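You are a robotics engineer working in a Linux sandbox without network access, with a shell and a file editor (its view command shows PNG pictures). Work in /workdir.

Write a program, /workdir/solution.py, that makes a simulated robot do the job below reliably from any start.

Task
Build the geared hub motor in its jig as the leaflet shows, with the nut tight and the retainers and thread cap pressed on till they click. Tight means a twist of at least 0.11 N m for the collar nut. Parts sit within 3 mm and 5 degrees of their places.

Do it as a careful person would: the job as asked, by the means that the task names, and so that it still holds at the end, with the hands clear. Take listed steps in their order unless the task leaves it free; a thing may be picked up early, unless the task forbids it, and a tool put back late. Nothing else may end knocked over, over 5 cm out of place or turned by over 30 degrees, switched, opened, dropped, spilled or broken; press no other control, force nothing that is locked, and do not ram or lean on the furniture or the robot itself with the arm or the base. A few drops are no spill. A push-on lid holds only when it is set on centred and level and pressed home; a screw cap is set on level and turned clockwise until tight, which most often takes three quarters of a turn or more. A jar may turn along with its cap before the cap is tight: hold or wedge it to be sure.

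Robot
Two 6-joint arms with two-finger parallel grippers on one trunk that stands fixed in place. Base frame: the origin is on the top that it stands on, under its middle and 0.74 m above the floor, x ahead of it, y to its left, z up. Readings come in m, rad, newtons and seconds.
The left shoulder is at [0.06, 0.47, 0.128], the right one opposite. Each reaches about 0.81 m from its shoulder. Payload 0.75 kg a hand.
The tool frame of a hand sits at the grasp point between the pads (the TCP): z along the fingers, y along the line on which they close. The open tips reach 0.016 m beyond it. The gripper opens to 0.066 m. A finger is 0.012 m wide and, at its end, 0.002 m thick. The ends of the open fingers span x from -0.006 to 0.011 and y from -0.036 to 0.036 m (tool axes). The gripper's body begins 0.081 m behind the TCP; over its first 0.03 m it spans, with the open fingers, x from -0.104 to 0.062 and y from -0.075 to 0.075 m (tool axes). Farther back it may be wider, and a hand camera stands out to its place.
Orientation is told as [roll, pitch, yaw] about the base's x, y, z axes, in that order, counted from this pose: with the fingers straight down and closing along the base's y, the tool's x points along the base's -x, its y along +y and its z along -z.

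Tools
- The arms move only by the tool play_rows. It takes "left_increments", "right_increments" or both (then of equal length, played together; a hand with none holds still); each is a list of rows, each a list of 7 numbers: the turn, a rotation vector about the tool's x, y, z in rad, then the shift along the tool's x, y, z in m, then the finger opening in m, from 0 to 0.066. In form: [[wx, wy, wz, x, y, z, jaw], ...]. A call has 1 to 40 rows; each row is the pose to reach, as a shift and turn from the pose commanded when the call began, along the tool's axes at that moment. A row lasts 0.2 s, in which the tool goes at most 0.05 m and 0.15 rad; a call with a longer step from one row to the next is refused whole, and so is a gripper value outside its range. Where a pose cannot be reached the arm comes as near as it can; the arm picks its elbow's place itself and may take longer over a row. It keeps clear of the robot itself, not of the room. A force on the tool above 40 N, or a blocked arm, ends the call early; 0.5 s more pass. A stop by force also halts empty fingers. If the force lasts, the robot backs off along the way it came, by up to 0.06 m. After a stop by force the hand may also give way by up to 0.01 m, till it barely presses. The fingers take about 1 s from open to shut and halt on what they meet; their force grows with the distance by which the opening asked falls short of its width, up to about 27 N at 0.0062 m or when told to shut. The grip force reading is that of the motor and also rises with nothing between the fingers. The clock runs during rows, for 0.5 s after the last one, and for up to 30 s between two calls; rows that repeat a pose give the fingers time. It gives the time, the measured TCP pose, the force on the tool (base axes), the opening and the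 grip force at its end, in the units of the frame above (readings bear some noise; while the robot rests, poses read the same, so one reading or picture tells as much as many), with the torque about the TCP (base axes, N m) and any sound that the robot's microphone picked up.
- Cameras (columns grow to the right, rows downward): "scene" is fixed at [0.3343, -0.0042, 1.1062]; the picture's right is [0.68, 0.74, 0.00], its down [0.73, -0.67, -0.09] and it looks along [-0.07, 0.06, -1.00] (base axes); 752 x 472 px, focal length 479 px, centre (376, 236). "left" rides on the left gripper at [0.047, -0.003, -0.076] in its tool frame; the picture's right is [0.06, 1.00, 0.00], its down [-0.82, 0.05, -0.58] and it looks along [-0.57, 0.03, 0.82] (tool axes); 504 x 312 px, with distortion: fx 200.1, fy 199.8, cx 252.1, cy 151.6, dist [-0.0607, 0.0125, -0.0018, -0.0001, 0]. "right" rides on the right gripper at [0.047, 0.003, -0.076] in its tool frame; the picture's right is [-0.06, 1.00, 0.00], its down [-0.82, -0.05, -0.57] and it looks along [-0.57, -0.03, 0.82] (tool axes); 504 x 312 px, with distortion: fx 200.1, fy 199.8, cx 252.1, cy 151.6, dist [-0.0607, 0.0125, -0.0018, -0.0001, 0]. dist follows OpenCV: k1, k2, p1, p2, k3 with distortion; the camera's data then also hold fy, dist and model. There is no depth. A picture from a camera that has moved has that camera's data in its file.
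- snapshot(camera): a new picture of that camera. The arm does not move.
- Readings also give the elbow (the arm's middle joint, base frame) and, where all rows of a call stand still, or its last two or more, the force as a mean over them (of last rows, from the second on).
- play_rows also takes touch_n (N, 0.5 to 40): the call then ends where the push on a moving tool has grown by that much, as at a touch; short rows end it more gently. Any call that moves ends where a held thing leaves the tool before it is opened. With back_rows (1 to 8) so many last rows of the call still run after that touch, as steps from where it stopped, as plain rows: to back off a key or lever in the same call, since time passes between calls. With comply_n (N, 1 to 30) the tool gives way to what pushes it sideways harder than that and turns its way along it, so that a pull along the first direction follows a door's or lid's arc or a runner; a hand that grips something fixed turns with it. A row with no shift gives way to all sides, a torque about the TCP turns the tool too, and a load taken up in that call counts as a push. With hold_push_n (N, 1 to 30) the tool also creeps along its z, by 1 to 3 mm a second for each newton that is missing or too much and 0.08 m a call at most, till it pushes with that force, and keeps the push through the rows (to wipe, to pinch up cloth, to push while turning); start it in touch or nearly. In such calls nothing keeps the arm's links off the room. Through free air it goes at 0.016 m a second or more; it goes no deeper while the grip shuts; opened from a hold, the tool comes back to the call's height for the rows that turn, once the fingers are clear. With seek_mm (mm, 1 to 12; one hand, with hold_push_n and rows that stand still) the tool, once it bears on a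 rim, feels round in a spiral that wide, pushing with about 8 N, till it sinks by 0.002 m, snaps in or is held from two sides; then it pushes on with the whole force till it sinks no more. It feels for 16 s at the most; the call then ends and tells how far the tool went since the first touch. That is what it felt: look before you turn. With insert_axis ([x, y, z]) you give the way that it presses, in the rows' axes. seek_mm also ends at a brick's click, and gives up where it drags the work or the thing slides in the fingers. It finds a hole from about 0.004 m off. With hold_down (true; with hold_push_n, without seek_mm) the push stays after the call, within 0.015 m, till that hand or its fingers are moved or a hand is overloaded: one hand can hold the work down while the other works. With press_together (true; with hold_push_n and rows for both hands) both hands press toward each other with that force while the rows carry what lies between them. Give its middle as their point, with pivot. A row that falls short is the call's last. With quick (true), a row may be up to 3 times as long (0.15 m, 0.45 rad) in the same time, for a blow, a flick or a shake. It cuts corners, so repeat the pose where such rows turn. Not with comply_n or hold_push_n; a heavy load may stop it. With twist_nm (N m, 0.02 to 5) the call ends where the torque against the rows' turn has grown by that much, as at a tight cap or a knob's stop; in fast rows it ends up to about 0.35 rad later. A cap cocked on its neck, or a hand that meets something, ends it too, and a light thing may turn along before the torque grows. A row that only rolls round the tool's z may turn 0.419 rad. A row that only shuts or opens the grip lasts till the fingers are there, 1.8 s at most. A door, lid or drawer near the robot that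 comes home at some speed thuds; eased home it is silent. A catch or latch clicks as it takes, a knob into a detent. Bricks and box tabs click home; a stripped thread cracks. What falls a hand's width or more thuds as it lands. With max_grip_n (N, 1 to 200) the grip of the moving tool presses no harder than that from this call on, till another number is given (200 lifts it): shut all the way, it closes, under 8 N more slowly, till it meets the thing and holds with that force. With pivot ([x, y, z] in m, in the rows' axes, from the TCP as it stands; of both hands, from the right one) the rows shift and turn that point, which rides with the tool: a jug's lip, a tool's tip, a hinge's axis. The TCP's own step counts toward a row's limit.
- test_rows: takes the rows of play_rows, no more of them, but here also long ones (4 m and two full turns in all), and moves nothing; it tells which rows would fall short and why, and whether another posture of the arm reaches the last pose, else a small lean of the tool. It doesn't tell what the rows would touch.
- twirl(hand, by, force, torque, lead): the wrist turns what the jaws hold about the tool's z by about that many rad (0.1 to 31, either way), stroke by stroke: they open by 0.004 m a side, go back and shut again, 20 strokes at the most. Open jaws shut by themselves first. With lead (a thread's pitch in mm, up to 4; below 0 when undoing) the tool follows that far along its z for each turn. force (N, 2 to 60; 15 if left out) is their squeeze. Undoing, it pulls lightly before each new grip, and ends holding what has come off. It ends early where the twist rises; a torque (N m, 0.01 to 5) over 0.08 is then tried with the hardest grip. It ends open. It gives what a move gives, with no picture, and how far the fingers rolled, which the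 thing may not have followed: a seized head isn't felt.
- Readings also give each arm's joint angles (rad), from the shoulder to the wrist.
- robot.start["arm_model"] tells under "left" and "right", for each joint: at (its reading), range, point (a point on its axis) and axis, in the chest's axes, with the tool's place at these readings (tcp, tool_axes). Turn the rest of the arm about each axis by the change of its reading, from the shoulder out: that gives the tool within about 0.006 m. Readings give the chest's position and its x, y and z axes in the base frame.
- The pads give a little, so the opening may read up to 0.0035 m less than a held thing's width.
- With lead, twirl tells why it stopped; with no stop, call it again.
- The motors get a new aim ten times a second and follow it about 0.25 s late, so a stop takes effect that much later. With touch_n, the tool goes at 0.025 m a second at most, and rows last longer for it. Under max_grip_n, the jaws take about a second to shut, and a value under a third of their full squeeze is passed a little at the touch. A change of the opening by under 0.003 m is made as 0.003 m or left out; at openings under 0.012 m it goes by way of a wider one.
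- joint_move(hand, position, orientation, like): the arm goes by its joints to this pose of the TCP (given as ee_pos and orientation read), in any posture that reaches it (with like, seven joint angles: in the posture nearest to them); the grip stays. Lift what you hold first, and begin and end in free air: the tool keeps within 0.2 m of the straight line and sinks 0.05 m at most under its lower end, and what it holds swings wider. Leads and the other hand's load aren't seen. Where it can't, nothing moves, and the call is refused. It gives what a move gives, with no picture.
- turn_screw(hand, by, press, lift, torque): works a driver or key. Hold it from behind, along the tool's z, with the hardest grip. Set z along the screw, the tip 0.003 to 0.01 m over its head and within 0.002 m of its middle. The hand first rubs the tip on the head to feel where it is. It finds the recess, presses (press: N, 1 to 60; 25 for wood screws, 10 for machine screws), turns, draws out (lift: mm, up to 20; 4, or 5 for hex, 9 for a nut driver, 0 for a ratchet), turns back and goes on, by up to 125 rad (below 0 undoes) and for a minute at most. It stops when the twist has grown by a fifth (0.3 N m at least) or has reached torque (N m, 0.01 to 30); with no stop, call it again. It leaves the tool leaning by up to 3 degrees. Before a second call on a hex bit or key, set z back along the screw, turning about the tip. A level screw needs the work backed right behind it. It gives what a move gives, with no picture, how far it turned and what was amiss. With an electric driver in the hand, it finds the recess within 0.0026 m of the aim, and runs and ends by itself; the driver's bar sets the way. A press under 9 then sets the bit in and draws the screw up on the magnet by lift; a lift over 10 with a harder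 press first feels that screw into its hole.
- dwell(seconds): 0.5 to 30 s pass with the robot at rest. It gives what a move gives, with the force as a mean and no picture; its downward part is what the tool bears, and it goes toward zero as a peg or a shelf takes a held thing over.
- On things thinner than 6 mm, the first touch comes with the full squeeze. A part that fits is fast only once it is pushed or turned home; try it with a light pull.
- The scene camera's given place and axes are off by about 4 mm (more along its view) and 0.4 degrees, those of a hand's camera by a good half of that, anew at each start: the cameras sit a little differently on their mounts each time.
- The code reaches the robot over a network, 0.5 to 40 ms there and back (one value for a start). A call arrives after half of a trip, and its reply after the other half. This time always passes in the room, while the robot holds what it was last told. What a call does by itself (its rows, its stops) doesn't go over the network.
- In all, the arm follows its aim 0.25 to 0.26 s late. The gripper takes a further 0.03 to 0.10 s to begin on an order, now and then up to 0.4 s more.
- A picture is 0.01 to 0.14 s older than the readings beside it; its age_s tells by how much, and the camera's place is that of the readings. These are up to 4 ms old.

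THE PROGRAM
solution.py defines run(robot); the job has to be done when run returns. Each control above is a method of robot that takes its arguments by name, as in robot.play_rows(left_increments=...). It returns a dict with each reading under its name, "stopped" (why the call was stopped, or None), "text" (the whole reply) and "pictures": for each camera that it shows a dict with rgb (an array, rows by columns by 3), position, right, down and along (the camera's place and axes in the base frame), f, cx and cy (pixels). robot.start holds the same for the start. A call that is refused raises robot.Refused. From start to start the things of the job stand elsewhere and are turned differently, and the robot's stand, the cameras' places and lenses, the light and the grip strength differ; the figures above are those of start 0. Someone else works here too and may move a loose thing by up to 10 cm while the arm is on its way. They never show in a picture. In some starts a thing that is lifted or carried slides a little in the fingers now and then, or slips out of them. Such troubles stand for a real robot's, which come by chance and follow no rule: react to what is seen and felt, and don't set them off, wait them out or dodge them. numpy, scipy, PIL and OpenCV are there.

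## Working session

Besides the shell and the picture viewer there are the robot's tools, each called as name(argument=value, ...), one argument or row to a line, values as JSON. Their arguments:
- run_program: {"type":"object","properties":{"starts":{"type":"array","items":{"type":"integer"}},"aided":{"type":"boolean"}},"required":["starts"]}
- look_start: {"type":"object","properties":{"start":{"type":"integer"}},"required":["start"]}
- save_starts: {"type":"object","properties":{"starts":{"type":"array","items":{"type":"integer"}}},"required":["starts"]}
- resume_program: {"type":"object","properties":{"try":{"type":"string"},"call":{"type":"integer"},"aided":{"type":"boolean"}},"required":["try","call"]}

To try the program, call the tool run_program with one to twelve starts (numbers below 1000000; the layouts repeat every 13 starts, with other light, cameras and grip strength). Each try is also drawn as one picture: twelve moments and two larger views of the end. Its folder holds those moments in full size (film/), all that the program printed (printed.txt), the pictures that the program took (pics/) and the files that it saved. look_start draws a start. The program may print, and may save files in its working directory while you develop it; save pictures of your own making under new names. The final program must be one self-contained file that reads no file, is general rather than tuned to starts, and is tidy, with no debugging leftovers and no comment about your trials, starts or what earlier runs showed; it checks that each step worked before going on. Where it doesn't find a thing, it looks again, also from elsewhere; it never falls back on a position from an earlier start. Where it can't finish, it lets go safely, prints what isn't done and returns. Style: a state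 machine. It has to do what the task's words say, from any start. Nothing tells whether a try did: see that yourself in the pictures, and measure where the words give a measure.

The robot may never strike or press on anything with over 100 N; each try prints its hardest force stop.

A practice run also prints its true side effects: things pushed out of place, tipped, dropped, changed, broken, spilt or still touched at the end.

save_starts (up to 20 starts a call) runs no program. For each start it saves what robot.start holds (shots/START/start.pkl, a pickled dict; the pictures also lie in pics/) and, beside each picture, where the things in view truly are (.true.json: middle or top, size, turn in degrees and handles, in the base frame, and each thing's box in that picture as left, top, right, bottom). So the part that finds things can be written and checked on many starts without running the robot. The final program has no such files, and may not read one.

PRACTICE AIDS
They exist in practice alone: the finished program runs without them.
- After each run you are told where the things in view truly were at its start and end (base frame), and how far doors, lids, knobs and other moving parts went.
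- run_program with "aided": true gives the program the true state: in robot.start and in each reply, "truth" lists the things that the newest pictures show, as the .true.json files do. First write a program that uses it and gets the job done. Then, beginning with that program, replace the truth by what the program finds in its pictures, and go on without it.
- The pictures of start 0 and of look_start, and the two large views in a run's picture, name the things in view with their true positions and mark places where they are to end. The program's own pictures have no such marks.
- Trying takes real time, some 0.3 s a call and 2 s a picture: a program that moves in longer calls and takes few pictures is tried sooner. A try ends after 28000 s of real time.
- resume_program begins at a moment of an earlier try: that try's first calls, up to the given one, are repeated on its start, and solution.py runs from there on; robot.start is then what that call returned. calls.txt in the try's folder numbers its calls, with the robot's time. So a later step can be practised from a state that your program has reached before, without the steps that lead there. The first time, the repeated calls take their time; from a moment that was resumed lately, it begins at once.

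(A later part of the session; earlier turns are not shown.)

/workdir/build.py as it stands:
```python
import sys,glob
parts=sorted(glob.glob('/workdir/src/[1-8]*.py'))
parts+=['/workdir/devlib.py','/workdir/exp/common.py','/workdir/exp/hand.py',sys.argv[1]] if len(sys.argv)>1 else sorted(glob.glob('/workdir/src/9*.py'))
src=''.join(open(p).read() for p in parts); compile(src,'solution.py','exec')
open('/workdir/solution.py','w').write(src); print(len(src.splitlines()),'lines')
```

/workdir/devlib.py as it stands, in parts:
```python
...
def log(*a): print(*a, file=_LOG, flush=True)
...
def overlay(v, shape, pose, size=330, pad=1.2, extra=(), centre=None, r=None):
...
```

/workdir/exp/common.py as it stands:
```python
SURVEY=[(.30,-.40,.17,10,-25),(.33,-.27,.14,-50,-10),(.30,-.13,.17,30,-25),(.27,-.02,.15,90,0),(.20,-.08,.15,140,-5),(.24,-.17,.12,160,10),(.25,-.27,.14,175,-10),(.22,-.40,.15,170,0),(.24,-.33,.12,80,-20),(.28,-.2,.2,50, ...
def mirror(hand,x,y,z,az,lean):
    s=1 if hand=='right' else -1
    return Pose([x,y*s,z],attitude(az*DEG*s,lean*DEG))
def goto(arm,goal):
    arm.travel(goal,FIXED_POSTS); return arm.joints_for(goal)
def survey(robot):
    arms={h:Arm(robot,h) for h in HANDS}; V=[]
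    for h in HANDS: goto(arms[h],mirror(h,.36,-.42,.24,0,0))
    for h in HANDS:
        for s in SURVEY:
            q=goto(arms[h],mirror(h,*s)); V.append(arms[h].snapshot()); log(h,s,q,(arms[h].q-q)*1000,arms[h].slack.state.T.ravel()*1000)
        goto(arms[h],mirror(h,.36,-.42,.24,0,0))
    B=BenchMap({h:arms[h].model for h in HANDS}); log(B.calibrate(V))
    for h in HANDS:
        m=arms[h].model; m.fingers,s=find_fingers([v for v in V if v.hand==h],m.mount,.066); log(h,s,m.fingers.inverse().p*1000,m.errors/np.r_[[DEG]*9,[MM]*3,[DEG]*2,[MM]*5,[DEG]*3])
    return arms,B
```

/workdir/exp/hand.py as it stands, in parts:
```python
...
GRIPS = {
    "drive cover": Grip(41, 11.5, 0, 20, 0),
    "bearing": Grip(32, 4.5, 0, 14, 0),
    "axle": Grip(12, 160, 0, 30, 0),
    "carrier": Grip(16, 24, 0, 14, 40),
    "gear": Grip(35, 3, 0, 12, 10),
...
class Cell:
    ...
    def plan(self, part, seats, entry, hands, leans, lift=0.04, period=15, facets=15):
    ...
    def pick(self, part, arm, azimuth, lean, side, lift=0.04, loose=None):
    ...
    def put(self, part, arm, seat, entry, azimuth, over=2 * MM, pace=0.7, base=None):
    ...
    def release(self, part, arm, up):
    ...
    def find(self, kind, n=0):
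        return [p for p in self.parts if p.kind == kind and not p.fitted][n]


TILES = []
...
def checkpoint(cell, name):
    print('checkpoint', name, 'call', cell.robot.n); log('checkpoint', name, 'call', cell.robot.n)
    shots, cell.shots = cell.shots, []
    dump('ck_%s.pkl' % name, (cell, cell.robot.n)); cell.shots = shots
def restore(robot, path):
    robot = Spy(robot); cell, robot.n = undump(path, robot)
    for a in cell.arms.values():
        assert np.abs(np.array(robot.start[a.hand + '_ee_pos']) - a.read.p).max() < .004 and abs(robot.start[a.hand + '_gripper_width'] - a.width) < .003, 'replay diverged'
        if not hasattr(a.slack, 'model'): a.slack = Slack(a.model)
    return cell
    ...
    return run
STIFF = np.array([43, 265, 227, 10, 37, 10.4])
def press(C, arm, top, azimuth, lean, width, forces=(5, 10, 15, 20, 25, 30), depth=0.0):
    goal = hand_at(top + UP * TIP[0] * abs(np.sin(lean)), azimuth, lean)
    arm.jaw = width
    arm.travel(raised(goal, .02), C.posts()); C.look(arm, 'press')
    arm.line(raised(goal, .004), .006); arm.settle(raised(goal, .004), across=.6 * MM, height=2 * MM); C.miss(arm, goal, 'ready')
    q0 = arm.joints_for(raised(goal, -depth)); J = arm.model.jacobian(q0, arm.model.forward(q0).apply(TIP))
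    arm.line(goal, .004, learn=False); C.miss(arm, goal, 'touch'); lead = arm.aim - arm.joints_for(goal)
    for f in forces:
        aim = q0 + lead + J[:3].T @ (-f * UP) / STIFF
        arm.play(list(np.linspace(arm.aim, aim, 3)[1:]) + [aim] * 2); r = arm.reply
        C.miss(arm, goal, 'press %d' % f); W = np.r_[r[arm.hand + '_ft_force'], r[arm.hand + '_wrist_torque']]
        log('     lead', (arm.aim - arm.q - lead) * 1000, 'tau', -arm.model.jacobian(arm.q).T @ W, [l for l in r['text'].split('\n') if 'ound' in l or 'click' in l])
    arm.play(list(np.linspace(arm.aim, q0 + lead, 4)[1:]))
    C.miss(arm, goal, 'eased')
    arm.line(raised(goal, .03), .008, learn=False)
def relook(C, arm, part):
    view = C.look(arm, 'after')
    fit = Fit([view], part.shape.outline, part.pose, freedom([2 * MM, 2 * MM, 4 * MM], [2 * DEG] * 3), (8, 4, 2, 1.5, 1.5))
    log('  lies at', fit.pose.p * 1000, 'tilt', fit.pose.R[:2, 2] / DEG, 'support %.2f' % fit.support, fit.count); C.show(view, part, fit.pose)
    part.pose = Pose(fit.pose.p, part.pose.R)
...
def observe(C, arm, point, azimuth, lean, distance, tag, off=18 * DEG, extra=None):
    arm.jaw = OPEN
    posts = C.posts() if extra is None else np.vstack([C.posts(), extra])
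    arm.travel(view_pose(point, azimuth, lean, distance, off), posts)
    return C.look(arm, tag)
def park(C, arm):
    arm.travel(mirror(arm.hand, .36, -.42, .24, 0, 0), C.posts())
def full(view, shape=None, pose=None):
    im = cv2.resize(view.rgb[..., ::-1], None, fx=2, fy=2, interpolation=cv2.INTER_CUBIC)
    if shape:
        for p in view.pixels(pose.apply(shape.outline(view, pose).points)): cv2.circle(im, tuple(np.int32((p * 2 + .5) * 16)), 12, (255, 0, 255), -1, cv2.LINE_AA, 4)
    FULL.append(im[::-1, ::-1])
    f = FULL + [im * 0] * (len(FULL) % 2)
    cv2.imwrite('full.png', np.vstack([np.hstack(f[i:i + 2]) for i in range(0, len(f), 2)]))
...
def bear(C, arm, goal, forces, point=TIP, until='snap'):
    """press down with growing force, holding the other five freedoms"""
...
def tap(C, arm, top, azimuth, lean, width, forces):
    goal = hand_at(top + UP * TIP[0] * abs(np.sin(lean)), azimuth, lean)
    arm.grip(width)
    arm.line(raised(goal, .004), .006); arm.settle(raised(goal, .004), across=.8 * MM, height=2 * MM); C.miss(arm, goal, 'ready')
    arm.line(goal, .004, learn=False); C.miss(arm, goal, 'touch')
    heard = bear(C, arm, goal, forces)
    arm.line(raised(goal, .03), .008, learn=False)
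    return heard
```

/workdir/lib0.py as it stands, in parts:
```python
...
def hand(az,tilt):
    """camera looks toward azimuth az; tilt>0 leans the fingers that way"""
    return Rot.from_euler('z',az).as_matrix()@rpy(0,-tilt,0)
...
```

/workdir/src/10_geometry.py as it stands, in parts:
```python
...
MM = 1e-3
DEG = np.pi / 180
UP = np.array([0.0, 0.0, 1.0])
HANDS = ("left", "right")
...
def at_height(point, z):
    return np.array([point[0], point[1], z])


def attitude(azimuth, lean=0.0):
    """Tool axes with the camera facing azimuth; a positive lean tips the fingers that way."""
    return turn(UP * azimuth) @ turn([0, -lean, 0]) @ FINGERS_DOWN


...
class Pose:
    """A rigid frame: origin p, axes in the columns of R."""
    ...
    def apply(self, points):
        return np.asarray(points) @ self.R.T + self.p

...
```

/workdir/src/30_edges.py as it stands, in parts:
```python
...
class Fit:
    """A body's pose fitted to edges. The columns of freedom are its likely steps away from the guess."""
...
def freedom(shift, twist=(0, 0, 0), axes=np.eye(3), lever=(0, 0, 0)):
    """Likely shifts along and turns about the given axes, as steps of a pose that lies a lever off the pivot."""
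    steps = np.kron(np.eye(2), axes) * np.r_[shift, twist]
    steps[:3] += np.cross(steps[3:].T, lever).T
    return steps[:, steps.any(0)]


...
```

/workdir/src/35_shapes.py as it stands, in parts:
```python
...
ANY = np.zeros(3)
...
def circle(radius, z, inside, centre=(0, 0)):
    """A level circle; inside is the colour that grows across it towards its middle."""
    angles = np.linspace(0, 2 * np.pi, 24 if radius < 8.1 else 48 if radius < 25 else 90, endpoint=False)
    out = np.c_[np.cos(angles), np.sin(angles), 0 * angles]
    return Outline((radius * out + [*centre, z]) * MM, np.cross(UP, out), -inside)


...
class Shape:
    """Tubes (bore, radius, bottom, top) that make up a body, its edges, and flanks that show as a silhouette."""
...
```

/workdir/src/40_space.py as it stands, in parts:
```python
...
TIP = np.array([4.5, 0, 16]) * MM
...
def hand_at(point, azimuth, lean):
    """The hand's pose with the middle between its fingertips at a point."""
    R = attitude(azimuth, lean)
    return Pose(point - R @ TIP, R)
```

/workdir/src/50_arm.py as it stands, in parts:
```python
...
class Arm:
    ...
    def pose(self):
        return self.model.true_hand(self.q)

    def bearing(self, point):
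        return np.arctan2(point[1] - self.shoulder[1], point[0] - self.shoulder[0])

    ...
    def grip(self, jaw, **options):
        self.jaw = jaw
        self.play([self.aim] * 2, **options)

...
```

```bash
cd /workdir && cut -c1-200 runs/024_start0/log.txt | grep -v "  look" | grep -v "at above\|at grasp" | head -150
```

```text
plan retainer right lean 30 side 1 take 105 put 75 merits 1.98 2.33 0.6 s
  fit [ 0.21 -1.92  0.    0.    0.    0.  ] support 0.92 45
  at shut miss [-0.79  1.9   1.36] deg [ 0.38 -0.22  0.11] call 260 F [-1.4 -3.7  0.3]
  width 13.0 force 27.3
  fit [-0.44  0.41  0.    0.    0.    0.  ] support 0.77 28
  in hand [-0.   -0.09  0.01] [ 0.1   0.37 -0.13] support 0.75 28 width 12.8
  at hover miss [ 0.05  1.18 -3.79] deg [-0.26  0.22 -0.15] call 265 F [-0.2 -4.   0.1]
  in hand [-0.01  0.03 -0.02] [-0.07  0.04  0.06] support 0.79 28 width 13.0
  base [-0.05 -0.37  0.    0.    0.    0.  ] support 0.47 144
  at near miss [-0.13  0.14 -0.96] deg [-0.14  0.19 -0.01] call 267 F [ 0.7  3.9 -1.4]
  at near miss [-0.13  0.14 -0.96] deg [-0.14  0.19 -0.01] call 267 F [ 0.7  3.9 -1.4]
  at down 1 miss [ 0.46  0.36 -1.06] deg [ 0.05 -0.   -0.13] call 268 F [ 0.1 -0.4  4.1]
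  part z [162.52   9.96  86.44] None 
  in hand [-0.03 -0.03  0.05] [ 0.05 -0.4  -0.05] support 0.79 28 width 13.0
  lies at [162.46  10.9   85.74] tilt [-0.66 -0.97] support 0.88 45
  at ready miss [-0.08  0.55  4.82] deg [ 0.07  0.09 -0.27] call 277 F [ 0.8  1.6 -0.7]
  at touch miss [-0.49 -0.9  -2.31] deg [-0.2  -0.03 -0.08] call 278 F [-0.1  0.8  2.2]
  at bear 2 miss [ 0.09 -0.99 -3.35] deg [-0.13  0.26  0.1 ] call 279 F [-1.5 -4.3  8.6]
     lead [ 2.16 19.91 10.18 -6.76  2.74  7.18] tau [-0.22  4.12  1.87 -0.02  0.1  -0.01]
  SAYS ['heard: snap'] ['stopped', 'text', 'heard', 'pictures']
  at bear 5 miss [ 0.34 -1.4  -4.44] deg [-0.19  0.23 -0.33] call 280 F [-1.1 -3.7 13.9]
     lead [ 2.53 26.78 14.14 -2.96  7.63 -1.  ] tau [-0.11  6.53  3.86  0.04  0.57  0.  ]
  at eased miss [ 0.25 -1.08 -4.02] deg [-0.1   0.31 -0.67] call 281 F [ 0.1 -1.2  4. ]
  lies at [162.73  10.71  84.33] tilt [-0.52 -1.  ] support 0.85 45
plan retainer right lean 20 side 1 take 75 put 330 merits 2.11 2.22 0.5 s
  fit [-0.4  -0.51  0.    0.    0.    0.  ] support 0.91 45
  at shut miss [-0.91 -1.75 -0.85] deg [-0.78  0.37  0.03] call 297 F [-0.6 -2.5  0.6]
  width 13.0 force 27.3
  fit [-0.6   0.45  0.    0.    0.    0.  ] support 0.68 19
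  in hand [ 0.03 -0.    0.1 ] [-0.01  1.04  0.01] support 0.71 20 width 13.0
  at hover miss [0.3  0.7  0.88] deg [ 0.17  0.   -0.07] call 303 F [-0.7 -8.5 -1.5]
  in hand [ 0.01 -0.01  0.08] [0.01 1.1  0.01] support 0.70 20 width 13.0
  base [-0.02  0.33  0.    0.    0.    0.  ] support 0.50 138
  at near miss [-0.06 -1.   -5.05] deg [-0.23  0.23 -0.15] call 305 F [-0.1 -7.5 -1.7]
  at near miss [ 0.4  -0.32  0.67] deg [0.02 0.03 0.18] call 306 F [ 0.5  3.1 -1.2]
  at down 1 miss [0.52 0.99 3.26] deg [ 0.51  0.01 -0.02] call 307 F [ 0.4 10.2  2.7]
  part z [145.19  60.37  90.76] None 
  in hand [ 0.03 -0.06 -0.  ] [ 0.02 -0.38  0.05] support 0.70 20 width 13.0
  lies at [145.19  59.36  86.47] tilt [-0.93 -0.14] support 0.84 45
  at ready miss [0.13 0.46 5.09] deg [ 0.27 -0.02 -0.03] call 318 F [ 0.7 -7.6 -1.7]
  at touch miss [0.24 1.29 0.1 ] deg [ 0.27 -0.02 -0.01] call 319 F [0.4 5.6 1.8]
  at bear 2 miss [-1.45  0.67 -2.93] deg [-0.15  0.34  0.09] call 320 F [1.1 4.9 4.5]
     lead [-0.45 10.98 14.68  5.7  -0.58  0.23] tau [ 0.2   2.4   1.94  0.39  0.77 -0.01]
  at bear 5 miss [-2.32  1.32 -4.1 ] deg [ 0.09  0.99 -0.05] call 321 F [0.8 2.1 9.4]
     lead [  1.92   9.82  40.93   8.59 -16.14   3.83] tau [0.26 4.98 2.79 0.66 0.08 0.01]
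  at bear 8 miss [-2.47  1.57 -5.19] deg [0.47 0.91 0.21] call 322 F [ 0.  -4.5 11.7]
     lead [ 2.23 20.89 37.65 16.38 -8.93  4.58] tau [ 0.32  6.34  2.56  0.72 -1.03 -0.  ]
  at bear 11 miss [-3.39  1.23 -5.7 ] deg [ 0.66  1.   -0.03] call 323 F [ 0.1 -3.  16.5]
     lead [ 2.23 33.03 34.59 21.01 -4.46 -0.66] tau [ 0.26  8.91  4.09  0.98 -0.89 -0.01]
  at bear 14 miss [-3.62  1.02 -5.81] deg [0.61 1.16 0.11] call 324 F [ 0.3  7.6 22.8]
     lead [ 2.96 44.59 32.2  24.42 -0.73 -0.7 ] tau [-0.39 12.29  7.43  1.21  0.83 -0.06]
  at bear 17 miss [-3.96  0.74 -5.82] deg [0.37 1.29 0.24] call 325 F [ 1.2 -3.9 20.7]
     lead [ 3.59 52.45 35.58 27.3  -2.48  2.19] tau [ 0.89 11.19  5.12  1.44 -1.11 -0.01]
  at bear 20 miss [-4.18  0.85 -6.03] deg [0.4  1.34 0.13] call 326 F [ 1.5 -3.6 24.5]
     lead [ 4.23 60.83 37.19 29.55 -1.79  1.18] tau [ 1.06 13.17  6.14  1.67 -1.21 -0.02]
  at bear 23 miss [-4.38  0.95 -6.13] deg [0.4  1.34 0.13] call 327 F [ 0.5  2.4 28.6]
     lead [ 4.49 68.7  40.7  32.33 -2.47  1.05] tau [ 0.11 15.29  8.08  1.58 -0.36 -0.03]
  at eased miss [-4.08  1.46 -3.73] deg [ 0.55  1.26 -0.06] call 328 F [-0.3 -5.3 -0.4]
  lies at [144.52  58.41  85.26] tilt [-1.49  0.29] support 0.86 45
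plan retainer right lean 20 side 1 take 60 put 180 merits 2.13 2.22 0.4 s
  fit [ 0.06 -0.64  0.    0.    0.    0.  ] support 0.91 45
  at shut miss [-0.06 -0.2  -0.94] deg [-0.08 -0.02 -0.08] call 338 F [-1.1 -1.8  1.3]
  width 13.1 force 27.2
  fit [0.16 0.18 0.   0.   0.   0.  ] support 0.77 20
  in hand [-0.02 -0.02  0.04] [-0.02  0.97  0.01] support 0.74 19 width 13.1
  at hover miss [-1.23  0.38  0.41] deg [ 0.09 -0.24  0.2 ] call 343 F [0.6 0.2 2.2]
  in hand [ 0.03 -0.    0.06] [ 0.01  0.76 -0.  ] support 0.74 19 width 13.1
  base [-2.    1.83  0.    0.    0.    0.  ] support 0.51 140
  at near miss [0.23 0.29 0.9 ] deg [-0.12 -0.04 -0.11] call 345 F [ 0.3 -0.1  1.3]
  at near miss [0.23 0.29 0.9 ] deg [-0.12 -0.04 -0.11] call 345 F [ 0.3 -0.1  1.3]
  at down 1 miss [0.53 1.18 2.79] deg [ 0.15 -0.03 -0.3 ] call 346 F [3.6 8.3 2.3]
  part z [195.85  51.82  90.29] None 
  in hand [-0.   -0.01  0.03] [ 0.   -0.51  0.  ] support 0.74 19 width 13.1
  lies at [195.05  51.13  86.2 ] tilt [ 0.44 -0.03] support 0.80 45
  at ready miss [0.34 0.25 5.73] deg [ 0.04 -0.16  0.11] call 354 F [ 1.7  1.5 -0.3]
  at touch miss [0.22 0.16 0.92] deg [0.13 0.24 0.09] call 355 F [4.1 9.9 1.4]
  at bear 2 miss [ 2.79 -1.31 -3.35] deg [-0.49 -0.57 -0.12] call 356 F [-3.3 -5.8  2.3]
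     lead [ 2.16 17.88  6.78 -3.71  0.47  2.21] tau [-0.87  1.26 -0.4  -0.39 -1.24  0.03]
  at bear 5 miss [ 3.71 -0.68 -4.45] deg [-0.44 -0.69 -0.21] call 357 F [ 0.8  1.  11.4]
     lead [  3.43  17.3   32.32 -16.29 -16.17  -4.38] tau [ 0.24  6.    3.22 -0.68 -0.15 -0.01]
  at bear 8 miss [ 4.49 -0.68 -5.83] deg [-0.1  -1.55 -0.3 ] call 358 F [ 2.8  4.9 18.2]
     lead [  1.47  32.34  23.27 -16.61  -3.85  -5.39] tau [ 0.71  9.75  5.95 -0.98  0.62  0.01]
  at bear 11 miss [ 4.83 -0.76 -6.03] deg [-0.05 -1.66 -0.14] call 359 F [ 0.8 -0.5 18. ]
     lead [  0.7   42.38  27.78 -20.18  -3.73  -4.99] tau [ 0.5   9.73  5.05 -0.94 -0.33  0.02]
  at bear 14 miss [ 5.03 -0.78 -6.13] deg [-0.1  -1.66 -0.01] call 360 F [ 0.5  1.7 21.7]
     lead [  0.08  50.    33.05 -23.77  -4.    -3.09] tau [-0.01 11.65  6.31 -1.44 -0.13  0.02]
  at bear 17 miss [ 5.32 -0.85 -6.32] deg [-0.32 -1.66  0.06] call 361 F [-3.2 -5.4 24.8]
     lead [ -0.63  52.97  46.38 -26.37 -10.63  -3.  ] tau [-0.82 13.43  5.98 -1.75 -1.52  0.02]
  at bear 20 miss [ 5.63 -0.99 -6.53] deg [-0.16 -1.66 -0.1 ] call 362 F [-1.7 -1.3 25.5]
     lead [ -0.21  62.93  46.91 -30.46  -7.11  -2.38] tau [-0.63 13.88  6.97 -1.79 -0.65  0.01]
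  at bear 23 miss [ 5.83 -1.21 -6.52] deg [-0.21 -1.66  0.03] call 363 F [ 1.6  1.8 31.5]
     lead [  0.01  69.71  54.1  -33.61  -9.83  -0.06] tau [ 0.57 17.03  9.22 -1.73 -0.13  0.03]
  at eased miss [ 5.12 -0.71 -4.02] deg [-0.21 -1.66  0.13] call 364 F [0.5 0.6 1.1]
  lies at [195.25  50.39  84.04] tilt [ 0.15 -0.07] support 0.80 45
checkpoint retainers call 367
axle [167.42  38.69 198.  ] [170.52  41.   197.97] 0.6630054753129372
plan bell right lean -30 side -1 take 45 put 345 merits 2.39 1.50 0.6 s
  fit [ 0.82 -0.31  0.    0.    0.    0.  ] support 0.48 190
  at shut miss [-1.09 -0.37  0.46] deg [0.34 0.65 0.21] call 380 F [-0.7 -1.9  1.9]
  width 6.7 force 26.7
  fit [-0.02  0.93  0.    0.    0.    0.  ] support 0.27 145
  in hand [-0.47 -0.55  0.33] [-0.47  1.52  1.23] support 0.38 138 width 6.7
checkpoint bell_held call 383
```

```bash
cd /workdir && python -c "
import cv2
a=cv2.imread('runs/024_start0/tiles.png'); print(a.shape); cv2.imwrite('v/a.png',cv2.resize(a,None,fx=.7,fy=.7,interpolation=cv2.INTER_AREA))
a=cv2.imread('runs/024_start0/full.png'); cv2.imwrite('v/b.png',cv2.resize(a,None,fx=.8,fy=.8,interpolation=cv2.INTER_AREA))"
```

```text
(1800, 1500, 3)
```

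View /workdir/v/a.png

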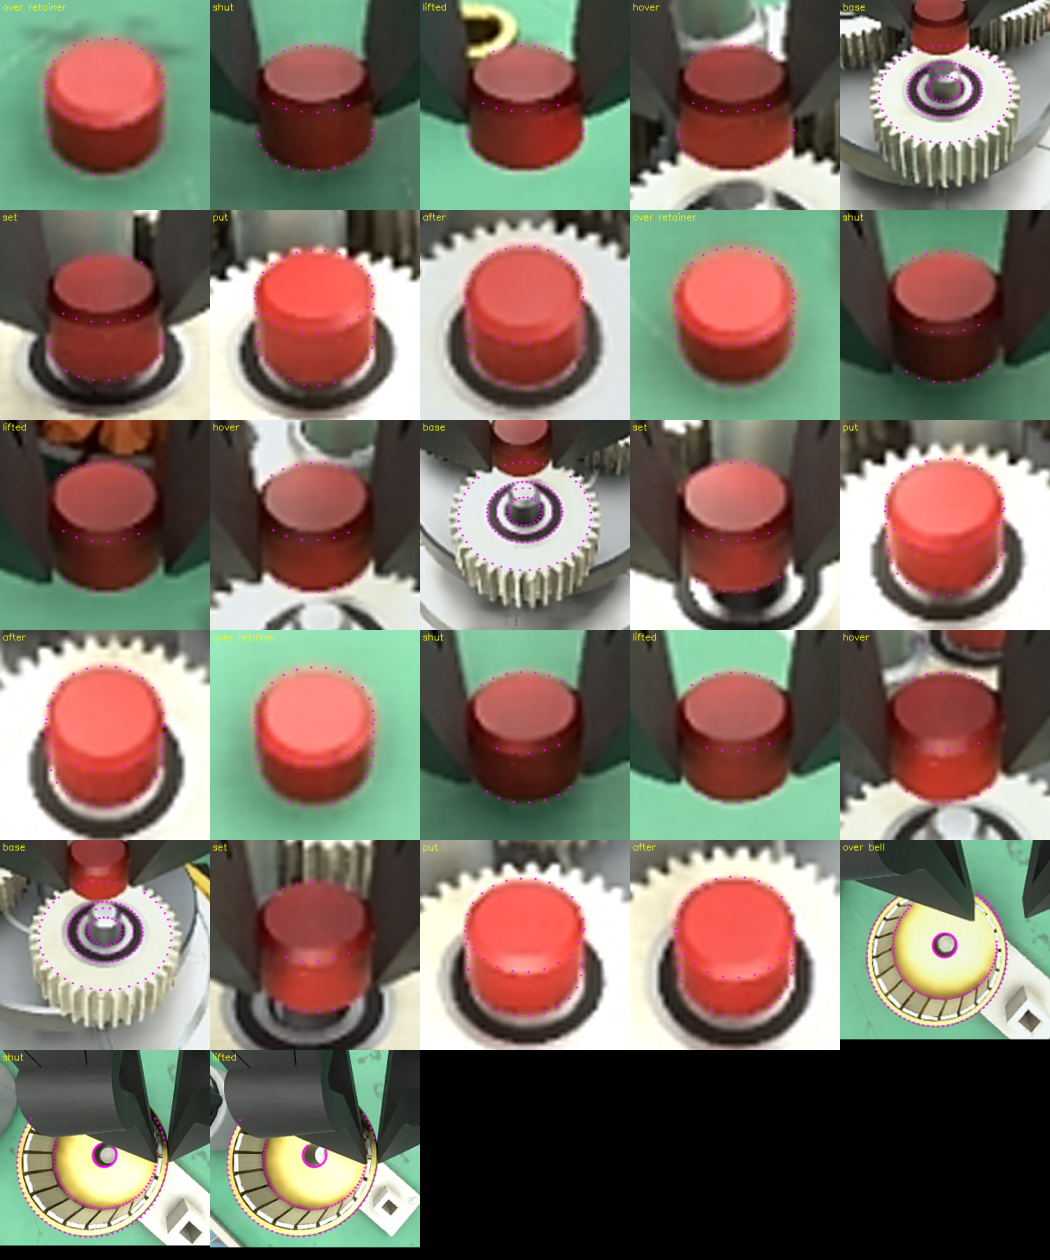

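View /workdir/v/b.png

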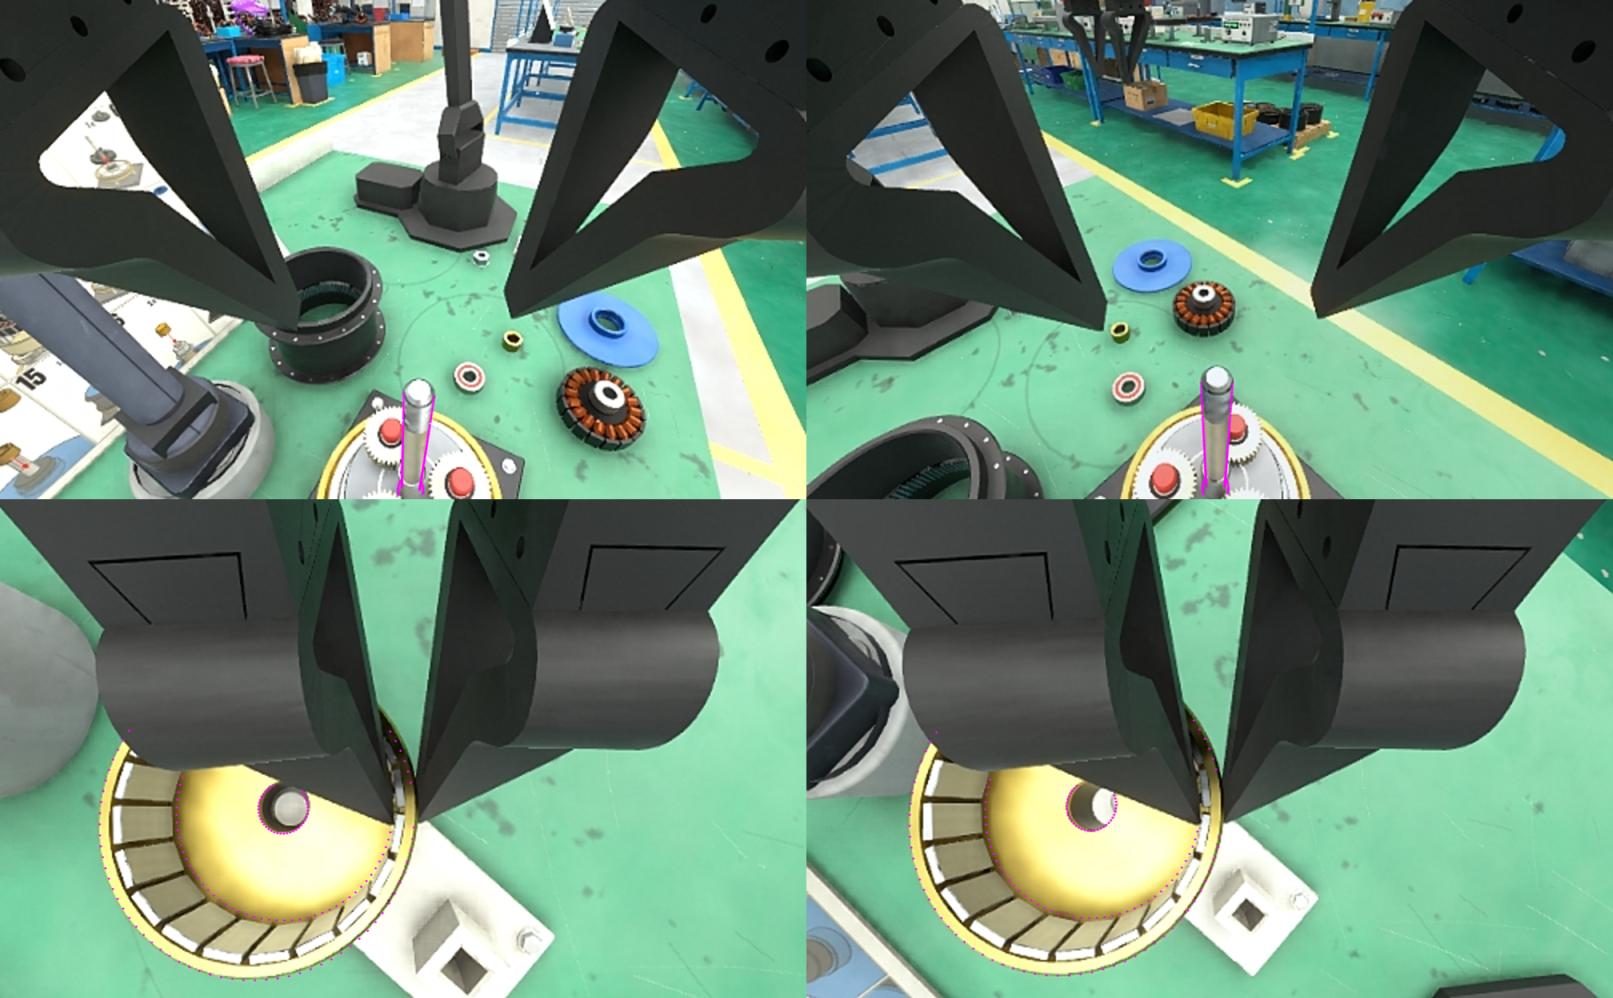

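```bash
cd /workdir
python - <<'E'
s=open('/workdir/exp/hand.py').read()
s=s.replace("STIFF = np.array([43, 265, 227, 10, 37, 10.4])","STIFF = np.array([150, 250, 190, 55, 100, 20])")
s=s.replace("""    goal = hand_at(top + UP * TIP[0] * abs(np.sin(lean)), azimuth, lean)
    arm.grip(width)
""","""    point = TIP + [TIP[0] * np.clip(lean / (8 * DEG), -1, 1), 0, 0]
    goal = Pose(top - attitude(azimuth, lean) @ point, attitude(azimuth, lean))
    arm.grip(width)
""").replace("heard = bear(C, arm, goal, forces)","heard = bear(C, arm, goal, forces, point)")
s+='''
def see_axle(C, arm):
    ax=[p for p in C.parts if p.kind=='axle'][0]; top=ax.pose.apply([0,0,.186]); b=arm.bearing(top)
    V=[observe(C,arm,top-UP*.01,b+a*DEG,15*DEG,.135,'axle',10*DEG) for a in (-40,40)]
    sh=Shape([(0,6,0,186)],[circle(4.4,186,ANY)],[(5.9,160,183,ANY),(5.9,135,158,ANY)])
    fit=Fit(V,sh.outline,ax.pose,freedom([.3*MM,.3*MM,0],[1*DEG,1*DEG,0]),(8,4,2,1.5,1.5)); log('axle',top*1000,fit.pose.apply([0,0,.186])*1000,fit.support); ax.pose=fit.pose
    for v in V: TILES.append(overlay(v,sh,ax.pose,300,1.2,centre=ax.pose.apply([0,0,.165]),r=.03))
    return ax.pose.apply([0,0,.186])
def stack(C, kind, z, leans, hand, lift=.05, up=None, entry=.198, n=0):
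    arm=C.arms[hand]; park(C,C.arms['left' if hand=='right' else 'right'])
    top=see_axle(C,arm); p=C.find(kind,n); seat=Pose(at_height(top,z))
    arm,lean,side,a1,a2=C.plan(p,seat,entry,[hand],leans,lift=lift)
    C.pick(p,arm,a1,lean,side,lift=lift); full(C.shots[-2][0],p.shape,C.shots[-2][2]); full(C.shots[-1][0],p.shape,C.shots[-1][2])
    C.last=(lean,side,a1,a2)
    C.put(p,arm,seat,entry,a2,over=4*MM); C.release(p,arm,up or max(.03,.21-z-GRIPS[kind].height*MM)); p.fitted=True; full(C.shots[-1][0],p.shape,C.shots[-1][2])
    checkpoint(C,kind.replace(' ','_'))
    return p
'''
open('/workdir/exp/hand.py','w').write(s)
E
cat > exp/e14.py <<'E'
@guarded
def run(robot,box):
    C=restore(robot,'/workdir/runs/022_start0/ck_gears.pkl'); box.append(C); arm=C.arms['right']; L=C.arms['left']
    gears=[p for p in C.parts if p.kind=='gear']
    for g in gears: g.pose=Pose(at_height(g.pose.p,.074))
    for k in (1,0,0):
        p=C.find('retainer',k); seats=[Pose(at_height(g.pose.p,.0865)) for g in gears]
        arm,lean,side,a1,a2=C.plan(p,seats,.092,HANDS,[10,20,30,40,50]); seat=C.seat; g=gears.pop(seats.index(seat))
        park(C,C.arms['left' if arm.hand=='right' else 'right'])
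        C.pick(p,arm,a1,lean,side); goal=C.put(p,arm,seat,.092,a2,over=-1*MM,base=g); p.pose=arm.pose@arm.hold; C.release(p,arm,.02); p.fitted=True
        p.pose=Pose(at_height(p.pose.p,.087)); 
        tap(C,arm,at_height(g.pose.p,.096),a2,lean,0,(2,5,8,11,14,17,20,23)); arm.grip(.04); relook(C,arm,p)
    checkpoint(C,'retainers'); TILES.clear()
    stack(C,'bell',.073,[-30,-20,-10,0,10,20,30],'right')
    stack(C,'stator',.101,[-30,-20,-10,0,10,20,30],'left')
    stack(C,'shell',.045,[-30,-20,-10,0,10,20,30],'left')
E
python build.py exp/e14.py
```

```text
1356 lines
```

resume_program(
  try="022_start0",
  call=247,
)

```text
start 0: the program ran to its end; ended at 618 s after 191 calls; force stops 0; side effects: none; picture: runs/025_start0/film.png
truly, at the start (base frame, m): drive cover middle [0.31, -0.119, 0.009], turned 90.0 degrees; sealed bearing middle [0.157, -0.111, 0.005], turned 121.0 degrees; long axle middle [0.065, -0.235, 0.101], turned 90.0 degrees; planet carrier middle [0.295, -0.278, 0.019], turned 61.0 degrees; planet gear middle [0.158, -0.186, 0.006], turned 77.0 degrees; planet gear middle [0.198, -0.254, 0.006], turned 71.0 degrees; planet gear middle [0.101, -0.345, 0.006], turned 58.0 degrees; rotor bell middle [0.065, -0.15, 0.034], turned 90.0 degrees; small stator middle [0.3, 0.19, 0.019], turned 85.0 degrees; hub shell middle [0.013, 0.153, 0.046], turned 70.0 degrees; top cover middle [0.309, 0.307, 0.008], turned 93.0 degrees; sealed bearing middle [0.178, 0.17, 0.005], turned 122.0 degrees; dust seal middle [0.206, 0.344, 0.005], turned 107.0 degrees; brass spacer middle [0.208, 0.233, 0.007], turned 60.0 degrees; thick washer middle [0.2, 0.425, 0.016], turned 90.0 degrees; gear retainer middle [0.272, 0.124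, 0.005], turned 80.0 degrees
truly, at the end (base frame, m): drive cover middle [0.17, 0.041, 0.049], turned 105.0 degrees; long axle middle [0.17, 0.04, 0.105], turned 89.0 degrees; planet gear middle [0.148, 0.06, 0.079], turned 176.0 degrees; rotor bell middle [0.17, 0.041, 0.099], turned 26.0 degrees; small stator middle [0.17, 0.04, 0.119], turned 55.0 degrees; hub shell middle [0.053, 0.158, 0.046], turned 75.0 degrees; top cover middle [0.309, 0.307, 0.008], turned 93.0 degrees; sealed bearing middle [0.178, 0.17, 0.005], turned 122.0 degrees; dust seal middle [0.206, 0.344, 0.005], turned 107.0 degrees; brass spacer middle [0.208, 0.233, 0.007], turned 60.0 degrees; thick washer middle [0.2, 0.425, 0.016], turned 90.0 degrees; collar nut middle [0.136, 0.363, 0.007], turned 84.0 degrees; thread cap middle [0.233, 0.479, 0.007], turned 112.0 degrees; leaflet middle [-0.194, 0.021, 0.133], turned 90.0 degrees
checkpoint retainers call 354
checkpoint bell call 387
checkpoint stator call 416
le "solution.py", line 1336, in stack
    C.pick(p,arm,a1,lean,side,lift=lift); full(C.shots[-2][0],p.shape,C.shots[-2][2]); full(C.shots[-1][0],p.shape,C.shots[-1][2])
    ~~~~~~^^^^^^^^^^^^^^^^^^^^^^^^^^^^^^
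  File "solution.py", line 1158, in pick
    arm.line(raised(arm.pose, lift), 0.008)
    ~~~~~~~~^^^^^^^^^^^^^^^^^^^^^^^^^^^^^^^
  File "solution.py", line 884, in line
    self.follow(path[1:], learn)
    ~~~~~~~~~~~^^^^^^^^^^^^^^^^^
  File "solution.py", line 1283, in follow
    _follow(self, path, learn)
    ~~~~~~~^^^^^^^^^^^^^^^^^^^
  File "solution.py", line 873, in follow
    self.play(aims)
    ~~~~~~~~~^^^^^^
  File "solution.py", line 864, in play
    raise Setback(f"the {self.hand} arm was stopped: {self.reply['stopped']}")
<run_path>.Setback: the left arm was stopped: stopped in row 7 (left hand): the held thing left the tool; the commanded pose is now the measured one

calls 438
```

```bash
cd /workdir && cut -c1-170 runs/025_start0/log.txt | grep -v "  look" | grep -v "at above\|at grasp\|at near\|  fit\|at shut\|at ready" | head -150
```

```text
plan retainer right lean 30 side 1 take 105 put 75 merits 1.98 2.33 0.7 s
  width 13.0 force 27.3
  in hand [-0.05  0.02  0.01] [-0.03 -0.11  0.02] support 0.74 23 width 13.0
  at hover miss [ 2.06 -0.38 -4.31] deg [-0.37  0.14 -0.04] call 262 F [0.4 0.2 1.8]
  in hand [0.   0.   0.07] [ 0.02 -0.44 -0.01] support 0.78 23 width 13.0
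  base [ 0.03 -0.41  0.    0.    0.    0.  ] support 0.47 144
  at down 1 miss [ 0.39  0.45 -1.21] deg [-0.06  0.06  0.12] call 268 F [1.2 0.8 4.7]
  part z [162.54  10.    86.29] None 
  lies at [162.76  10.71  85.91] tilt [-0.27 -0.29] support 0.82 45
  at touch miss [0.05 0.99 0.11] deg [-0.07  0.03 -0.2 ] call 280 F [ 0.4 -0.3  3.2]
  at bear 2 miss [-0.22  0.89 -0.49] deg [-0.07 -0.17  0.27] call 281 F [-0.6 -0.7  9.5]
     lead [-2.05 12.24 19.51  4.01 -0.34 -1.11] tau [-0.22  4.48  3.14  0.04  0.64  0.04]
  SAYS ['heard: snap'] ['stopped', 'text', 'heard', 'pictures']
  at bear 5 miss [-0.14  0.03 -1.89] deg [ 0.02 -0.09 -0.13] call 282 F [0.2 1.6 9.4]
     lead [-3.21 18.14 21.67  9.42  6.84 -9.99] tau [-0.07  4.6   3.96  0.03  1.19  0.  ]
  at eased miss [-0.04 -0.01 -1.39] deg [-0.09 -0.06 -0.08] call 283 F [-0.5 -2.1  3.2]
  lies at [162.74  10.36  84.53] tilt [-0.64 -0.99] support 0.91 45
plan retainer right lean 20 side 1 take 75 put 330 merits 2.11 2.22 0.5 s
  width 13.0 force 27.2
  in hand [-0.01  0.03  0.05] [-0.01  0.51  0.  ] support 0.71 20 width 13.0
  at hover miss [ 2.75 -0.38  0.33] deg [-0.07 -0.11 -0.56] call 298 F [ 0.  -8.2 -1. ]
  in hand [0.03 0.01 0.04] [ 0.01  0.45 -0.  ] support 0.70 20 width 13.0
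  base [0.11 0.18 0.   0.   0.   0.  ] support 0.50 144
  at down 1 miss [0.79 1.32 2.9 ] deg [ 0.2  -0.29  0.02] call 302 F [0.5 7.4 2.6]
  part z [145.58  60.54  90.4 ] None 
  lies at [145.61  59.48  86.43] tilt [-1.14 -0.02] support 0.87 45
  at touch miss [-0.78  0.23  0.21] deg [-0.03  0.01  0.08] call 309 F [ 0.9 10.8  2. ]
  at bear 2 miss [-1.17 -0.94  0.01] deg [-0.28  0.01  0.07] call 310 F [-1.5 -5.   1.4]
     lead [-2.97 18.57  8.41  2.19 -5.57  0.67] tau [-0.38  0.78 -0.38 -0.15 -0.94 -0.  ]
  at bear 5 miss [-1.16 -0.41 -0.79] deg [-0.18 -0.04  0.22] call 311 F [-0.6  3.8  8.6]
     lead [-4.7  25.47  8.79  6.13 -3.8   1.66] tau [-0.62  4.54  2.86  0.28  0.38  0.01]
  at bear 8 miss [-1.04 -0.18 -1.09] deg [-0.09 -0.1   0.32] call 312 F [-1.2  0.9 11.2]
     lead [-6.45 33.3  11.73 10.81 -4.23  4.03] tau [-0.66  5.9   3.08  0.43 -0.25 -0.03]
  SAYS ['heard: snap'] ['stopped', 'text', 'heard', 'pictures']
  at bear 11 miss [-1.69  0.45 -2.59] deg [-0.01  0.05  0.33] call 313 F [-2.   2.3 17. ]
     lead [-8.33 38.91 13.86 12.09 -1.41  4.42] tau [-1.24  9.    4.86  0.5  -0.16  0.01]
  at eased miss [-1.46  0.57 -2.28] deg [ 0.06 -0.05  0.37] call 314 F [-0.2  6.7  4.6]
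  lies at [145.95  59.3   85.17] tilt [-1.48  0.93] support 0.95 45
plan retainer right lean 20 side 1 take 60 put 180 merits 2.13 2.22 0.3 s
  width 13.1 force 27.2
  in hand [-0.01 -0.01  0.04] [-0.02  1.01  0.01] support 0.74 19 width 13.1
  at hover miss [ 0.21  0.42 -2.94] deg [-0.01  0.28 -0.  ] call 329 F [0.9 2.6 0.3]
  in hand [ 0.07 -0.03  0.05] [-0.01  0.63  0.01] support 0.68 19 width 13.1
  base [-0.04 -0.23  0.    0.    0.    0.  ] support 0.47 137
  at down 1 miss [-0.65  0.01  2.19] deg [ 0.09 -0.17 -0.22] call 336 F [3.8 8.3 2.1]
  part z [196.62  48.59  89.69] None 
  lies at [196.17  48.66  86.3 ] tilt [-0.18 -0.3 ] support 0.80 45
  at touch miss [-0.02 -0.1  -0.02] deg [-0.08  0.06  0.09] call 344 F [0.8 3.7 1.9]
  at bear 2 miss [ 0.4   0.33 -0.52] deg [ 0.04 -0.   -0.18] call 345 F [-0.3 -0.4  5. ]
     lead [ 0.73 18.89 14.11 -3.   -0.29 -1.53] tau [-0.11  2.7   1.34 -0.3  -0.17  0.02]
  at bear 5 miss [ 0.3  -0.21 -0.92] deg [-0.07 -0.   -0.2 ] call 346 F [-0.3 -3.3  9.1]
     lead [ 1.08 26.07 17.35 -6.23 -1.25 -3.74] tau [ 0.31  4.87  2.01 -0.4  -0.78  0.01]
  at bear 8 miss [ 0.67 -0.63 -1.43] deg [-0.13  0.11 -0.17] call 347 F [ 1.  -0.5 13.5]
     lead [  2.86  32.06  21.68 -11.04  -3.69  -4.2 ] tau [ 0.6   7.25  3.77 -0.71 -0.27  0.02]
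  at bear 11 miss [ 1.9  -0.44 -2.22] deg [ 0.14  0.   -0.21] call 348 F [ 3.1  5.5 18.5]
     lead [  6.    41.11  20.33 -14.69   1.58  -1.45] tau [ 0.82  9.83  6.13 -1.03  0.72 -0.02]
  at bear 14 miss [ 1.9  -0.44 -2.72] deg [ 0.14  0.   -0.2 ] call 349 F [ 1.   3.2 19.5]
     lead [  8.38  48.91  23.07 -18.68   2.36  -0.7 ] tau [ 0.09 10.49  6.04 -1.31  0.29 -0.01]
  SAYS ['heard: snap'] ['stopped', 'text', 'heard', 'pictures']
  at bear 17 miss [ 1.81 -0.57 -2.92] deg [ 0.03  0.   -0.17] call 350 F [-0.7 -2.6 20.8]
     lead [ 10.39  55.24  28.59 -22.06   0.16  -0.63] tau [ 0.04 11.18  5.39 -1.28 -0.85  0.  ]
  at eased miss [ 1.71 -0.58 -2.52] deg [ 0.03 -0.   -0.22] call 351 F [1.8 3.1 5.2]
  lies at [196.32  48.27  83.4 ] tilt [ 0.41 -0.1 ] support 0.78 45
checkpoint retainers call 354
axle [167.42  38.69 198.  ] [169.93  40.2  197.99] 0.7084862309158163
plan bell right lean -30 side -1 take 45 put 345 merits 2.39 1.50 0.5 s
  width 6.7 force 26.8
  in hand [-0.22 -0.63  0.57] [-0.3   1.76  1.15] support 0.43 138 width 6.7
  at hover miss [ 1.87 -0.74 -2.14] deg [-0.27 -0.41 -0.21] call 373 F [-2.6 -5.2 -6.6]
  in hand [ 0.58 -0.14  0.26] [-0.3   1.01  0.06] support 0.40 138 width 6.7
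  at down 119 miss [-0.71 -0.54 -0.56] deg [-0.31  0.22 -0.01] call 377 F [ 4.6  8.2 -1.7]
  at down 99 miss [-0.27  0.43 -0.54] deg [-0.01  0.14 -0.08] call 378 F [ 3.5  8.5 -2.5]
  at down 79 miss [-0.93 -0.22  0.29] deg [-0.1   0.22  0.05] call 379 F [ 3.3  7.2 -2.9]
  at down 59 miss [-0.59  0.63  2.06] deg [0.13 0.11 0.1 ] call 380 F [ 3.2  6.  -2.5]
  at down 39 miss [-0.03  0.2   1.9 ] deg [ 0.28 -0.15  0.18] call 381 F [ 0.5  0.9 -2.6]
  at down 19 miss [-0.78  0.49  2.73] deg [0.23 0.05 0.07] call 382 F [-0.3  0.3 -2.1]
  at down -4 miss [-0.99  1.06  4.45] deg [0.15 0.14 0.3 ] call 383 F [ 0.7 -2.7  4.4]
  part z [168.93  41.27  73.45] None 
  lies at [168.16  40.93  72.5 ] tilt [ 0.81 -0.28] support 0.59 139
checkpoint bell call 387
axle [169.93  40.2  197.99] [170.6   41.11 197.97] 0.732384598759747
plan stator left lean 0 side 1 take 315 put 285 merits 2.49 1.78 0.5 s
  width 25.6 force 26.6
  in hand [-0.36  0.06  0.09] [-0.25 -1.31 -0.02] support 0.69 133 width 25.6
  at hover miss [-1.09  1.5  -0.93] deg [ 0.19  0.02 -0.1 ] call 402 F [-2.5  5.7 -8. ]
  in hand [ 0.02 -0.02  0.06] [0.09 0.1  0.  ] support 0.67 133 width 25.6
  at down 91 miss [-0.35  0.27 -0.46] deg [ 0.13 -0.03 -0.1 ] call 407 F [ 1.3 -9.  -3.1]
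  at down 71 miss [-0.34 -0.6  -0.7 ] deg [ 0.12  0.03 -0.04] call 408 F [ 2.5 -7.2 -3.9]
  at down 51 miss [-0.96 -0.78 -0.13] deg [ 0.08  0.14 -0.03] call 409 F [ 1.2 -7.8 -4.7]
  at down 31 miss [-1.15 -0.98  0.7 ] deg [-0.13  0.07  0.02] call 410 F [ 1.1 -7.2 -4.7]
  at down 11 miss [-1.06 -1.54  1.47] deg [-0.13  0.07  0.02] call 411 F [-1.6  0.  -4.4]
  at down -4 miss [-1.   -1.94  4.16] deg [-0.13  0.06 -0.06] call 412 F [-1.7  0.1  4.3]
  part z [169.61  39.16 101.16] None 
  lies at [169.6   40.03 104.44] tilt [-2.22  1.26] support 0.36 150
checkpoint stator call 416
axle [170.6   41.11 197.97] [169.04  39.34 198.  ] 0.7054324197390722
plan shell left lean 0 side 1 take 270 put 285 merits 2.50 2.49 0.6 s
  width 5.8 force 26.7
  SAYS ['stopped in row 7 (left hand): the held thing left the tool; the commanded pose is now the measured one'] ['stopped', 'text', 'stopped in row 7 (left hand)', 'pic
Traceback (most recent call last):
  File "solution.py", line 1234, in run
    try: body(robot, box)
         ~~~~^^^^^^^^^^^^
  File "solution.py", line 1356, in run
    stack(C,'shell',.045,[-30,-20,-10,0,10,20,30],'left')
    ~~~~~^^^^^^^^^^^^^^^^^^^^^^^^^^^^^^^^^^^^^^^^^^^^^^^^
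  File "solution.py", line 1336, in stack
    C.pick(p,arm,a1,lean,side,lift=lift); full(C.shots[-2][0],p.shape,C.shots[-2][2]); full(C.shots[-1][0],p.shape,C.shots[-1][2])
    ~~~~~~^^^^^^^^^^^^^^^^^^^^^^^^^^^^^^
  File "solution.py", line 1158, in pick
    arm.line(raised(arm.pose, lift), 0.008)
    ~~~~~~~~^^^^^^^^^^^^^^^^^^^^^^^^^^^^^^^
  File "solution.py", line 884, in line
    self.follow(path[1:], learn)
    ~~~~~~~~~~~^^^^^^^^^^^^^^^^^
  File "solution.py", line 1283, in follow
    _follow(self, path, learn)
    ~~~~~~~^^^^^^^^^^^^^^^^^^^
  File "solution.py", line 873, in follow
    self.play(aims)
    ~~~~~~~~~^^^^^^
  File "solution.py", line 864, in play
    raise Setback(f"the {self.hand} arm was stopped: {self.reply['stopped']}")
<run_path>.Setback: the left arm was stopped: stopped in row 7 (left hand): the held thing left the tool; the commanded pose is now the measured one
```

```bash
cd /workdir && tail -32 runs/025_start0/log.txt | head -12 | cut -c1-170; python -c "
import cv2
a=cv2.imread('runs/025_start0/tiles.png'); print(a.shape); cv2.imwrite('v/a.png',a)
a=cv2.imread('runs/025_start0/film.png'); cv2.imwrite('v/b.png',a[400:])"
```

```text
  at grasp miss [ 0.2  -0.82  1.04] deg [ 0.15  0.01 -0.37] call 435 F [ 0.3  0.6 -1.2]
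  at shut miss [-0.17  0.14  1.08] deg [0.38 0.12 0.08] call 436 F [ 0.2  0.3 -0.1]
  width 5.8 force 26.7
  look shut n10 jump [-0.11 -0.24 -0.13 -0.22  0.19 -0.08] left [-0.03 -0.08 -0.07]
  fit [-0.44 -0.02  0.    0.    0.    0.  ] support 0.40 141
  SAYS ['stopped in row 7 (left hand): the held thing left the tool; the commanded pose is now the measured one'] ['stopped', 'text', 'stopped in row 7 (left hand)', 'pic
Traceback (most recent call last):
  File "solution.py", line 1234, in run
    try: body(robot, box)
         ~~~~^^^^^^^^^^^^
  File "solution.py", line 1356, in run
    stack(C,'shell',.045,[-30,-20,-10,0,10,20,30],'left')
(1200, 1500, 3)
```

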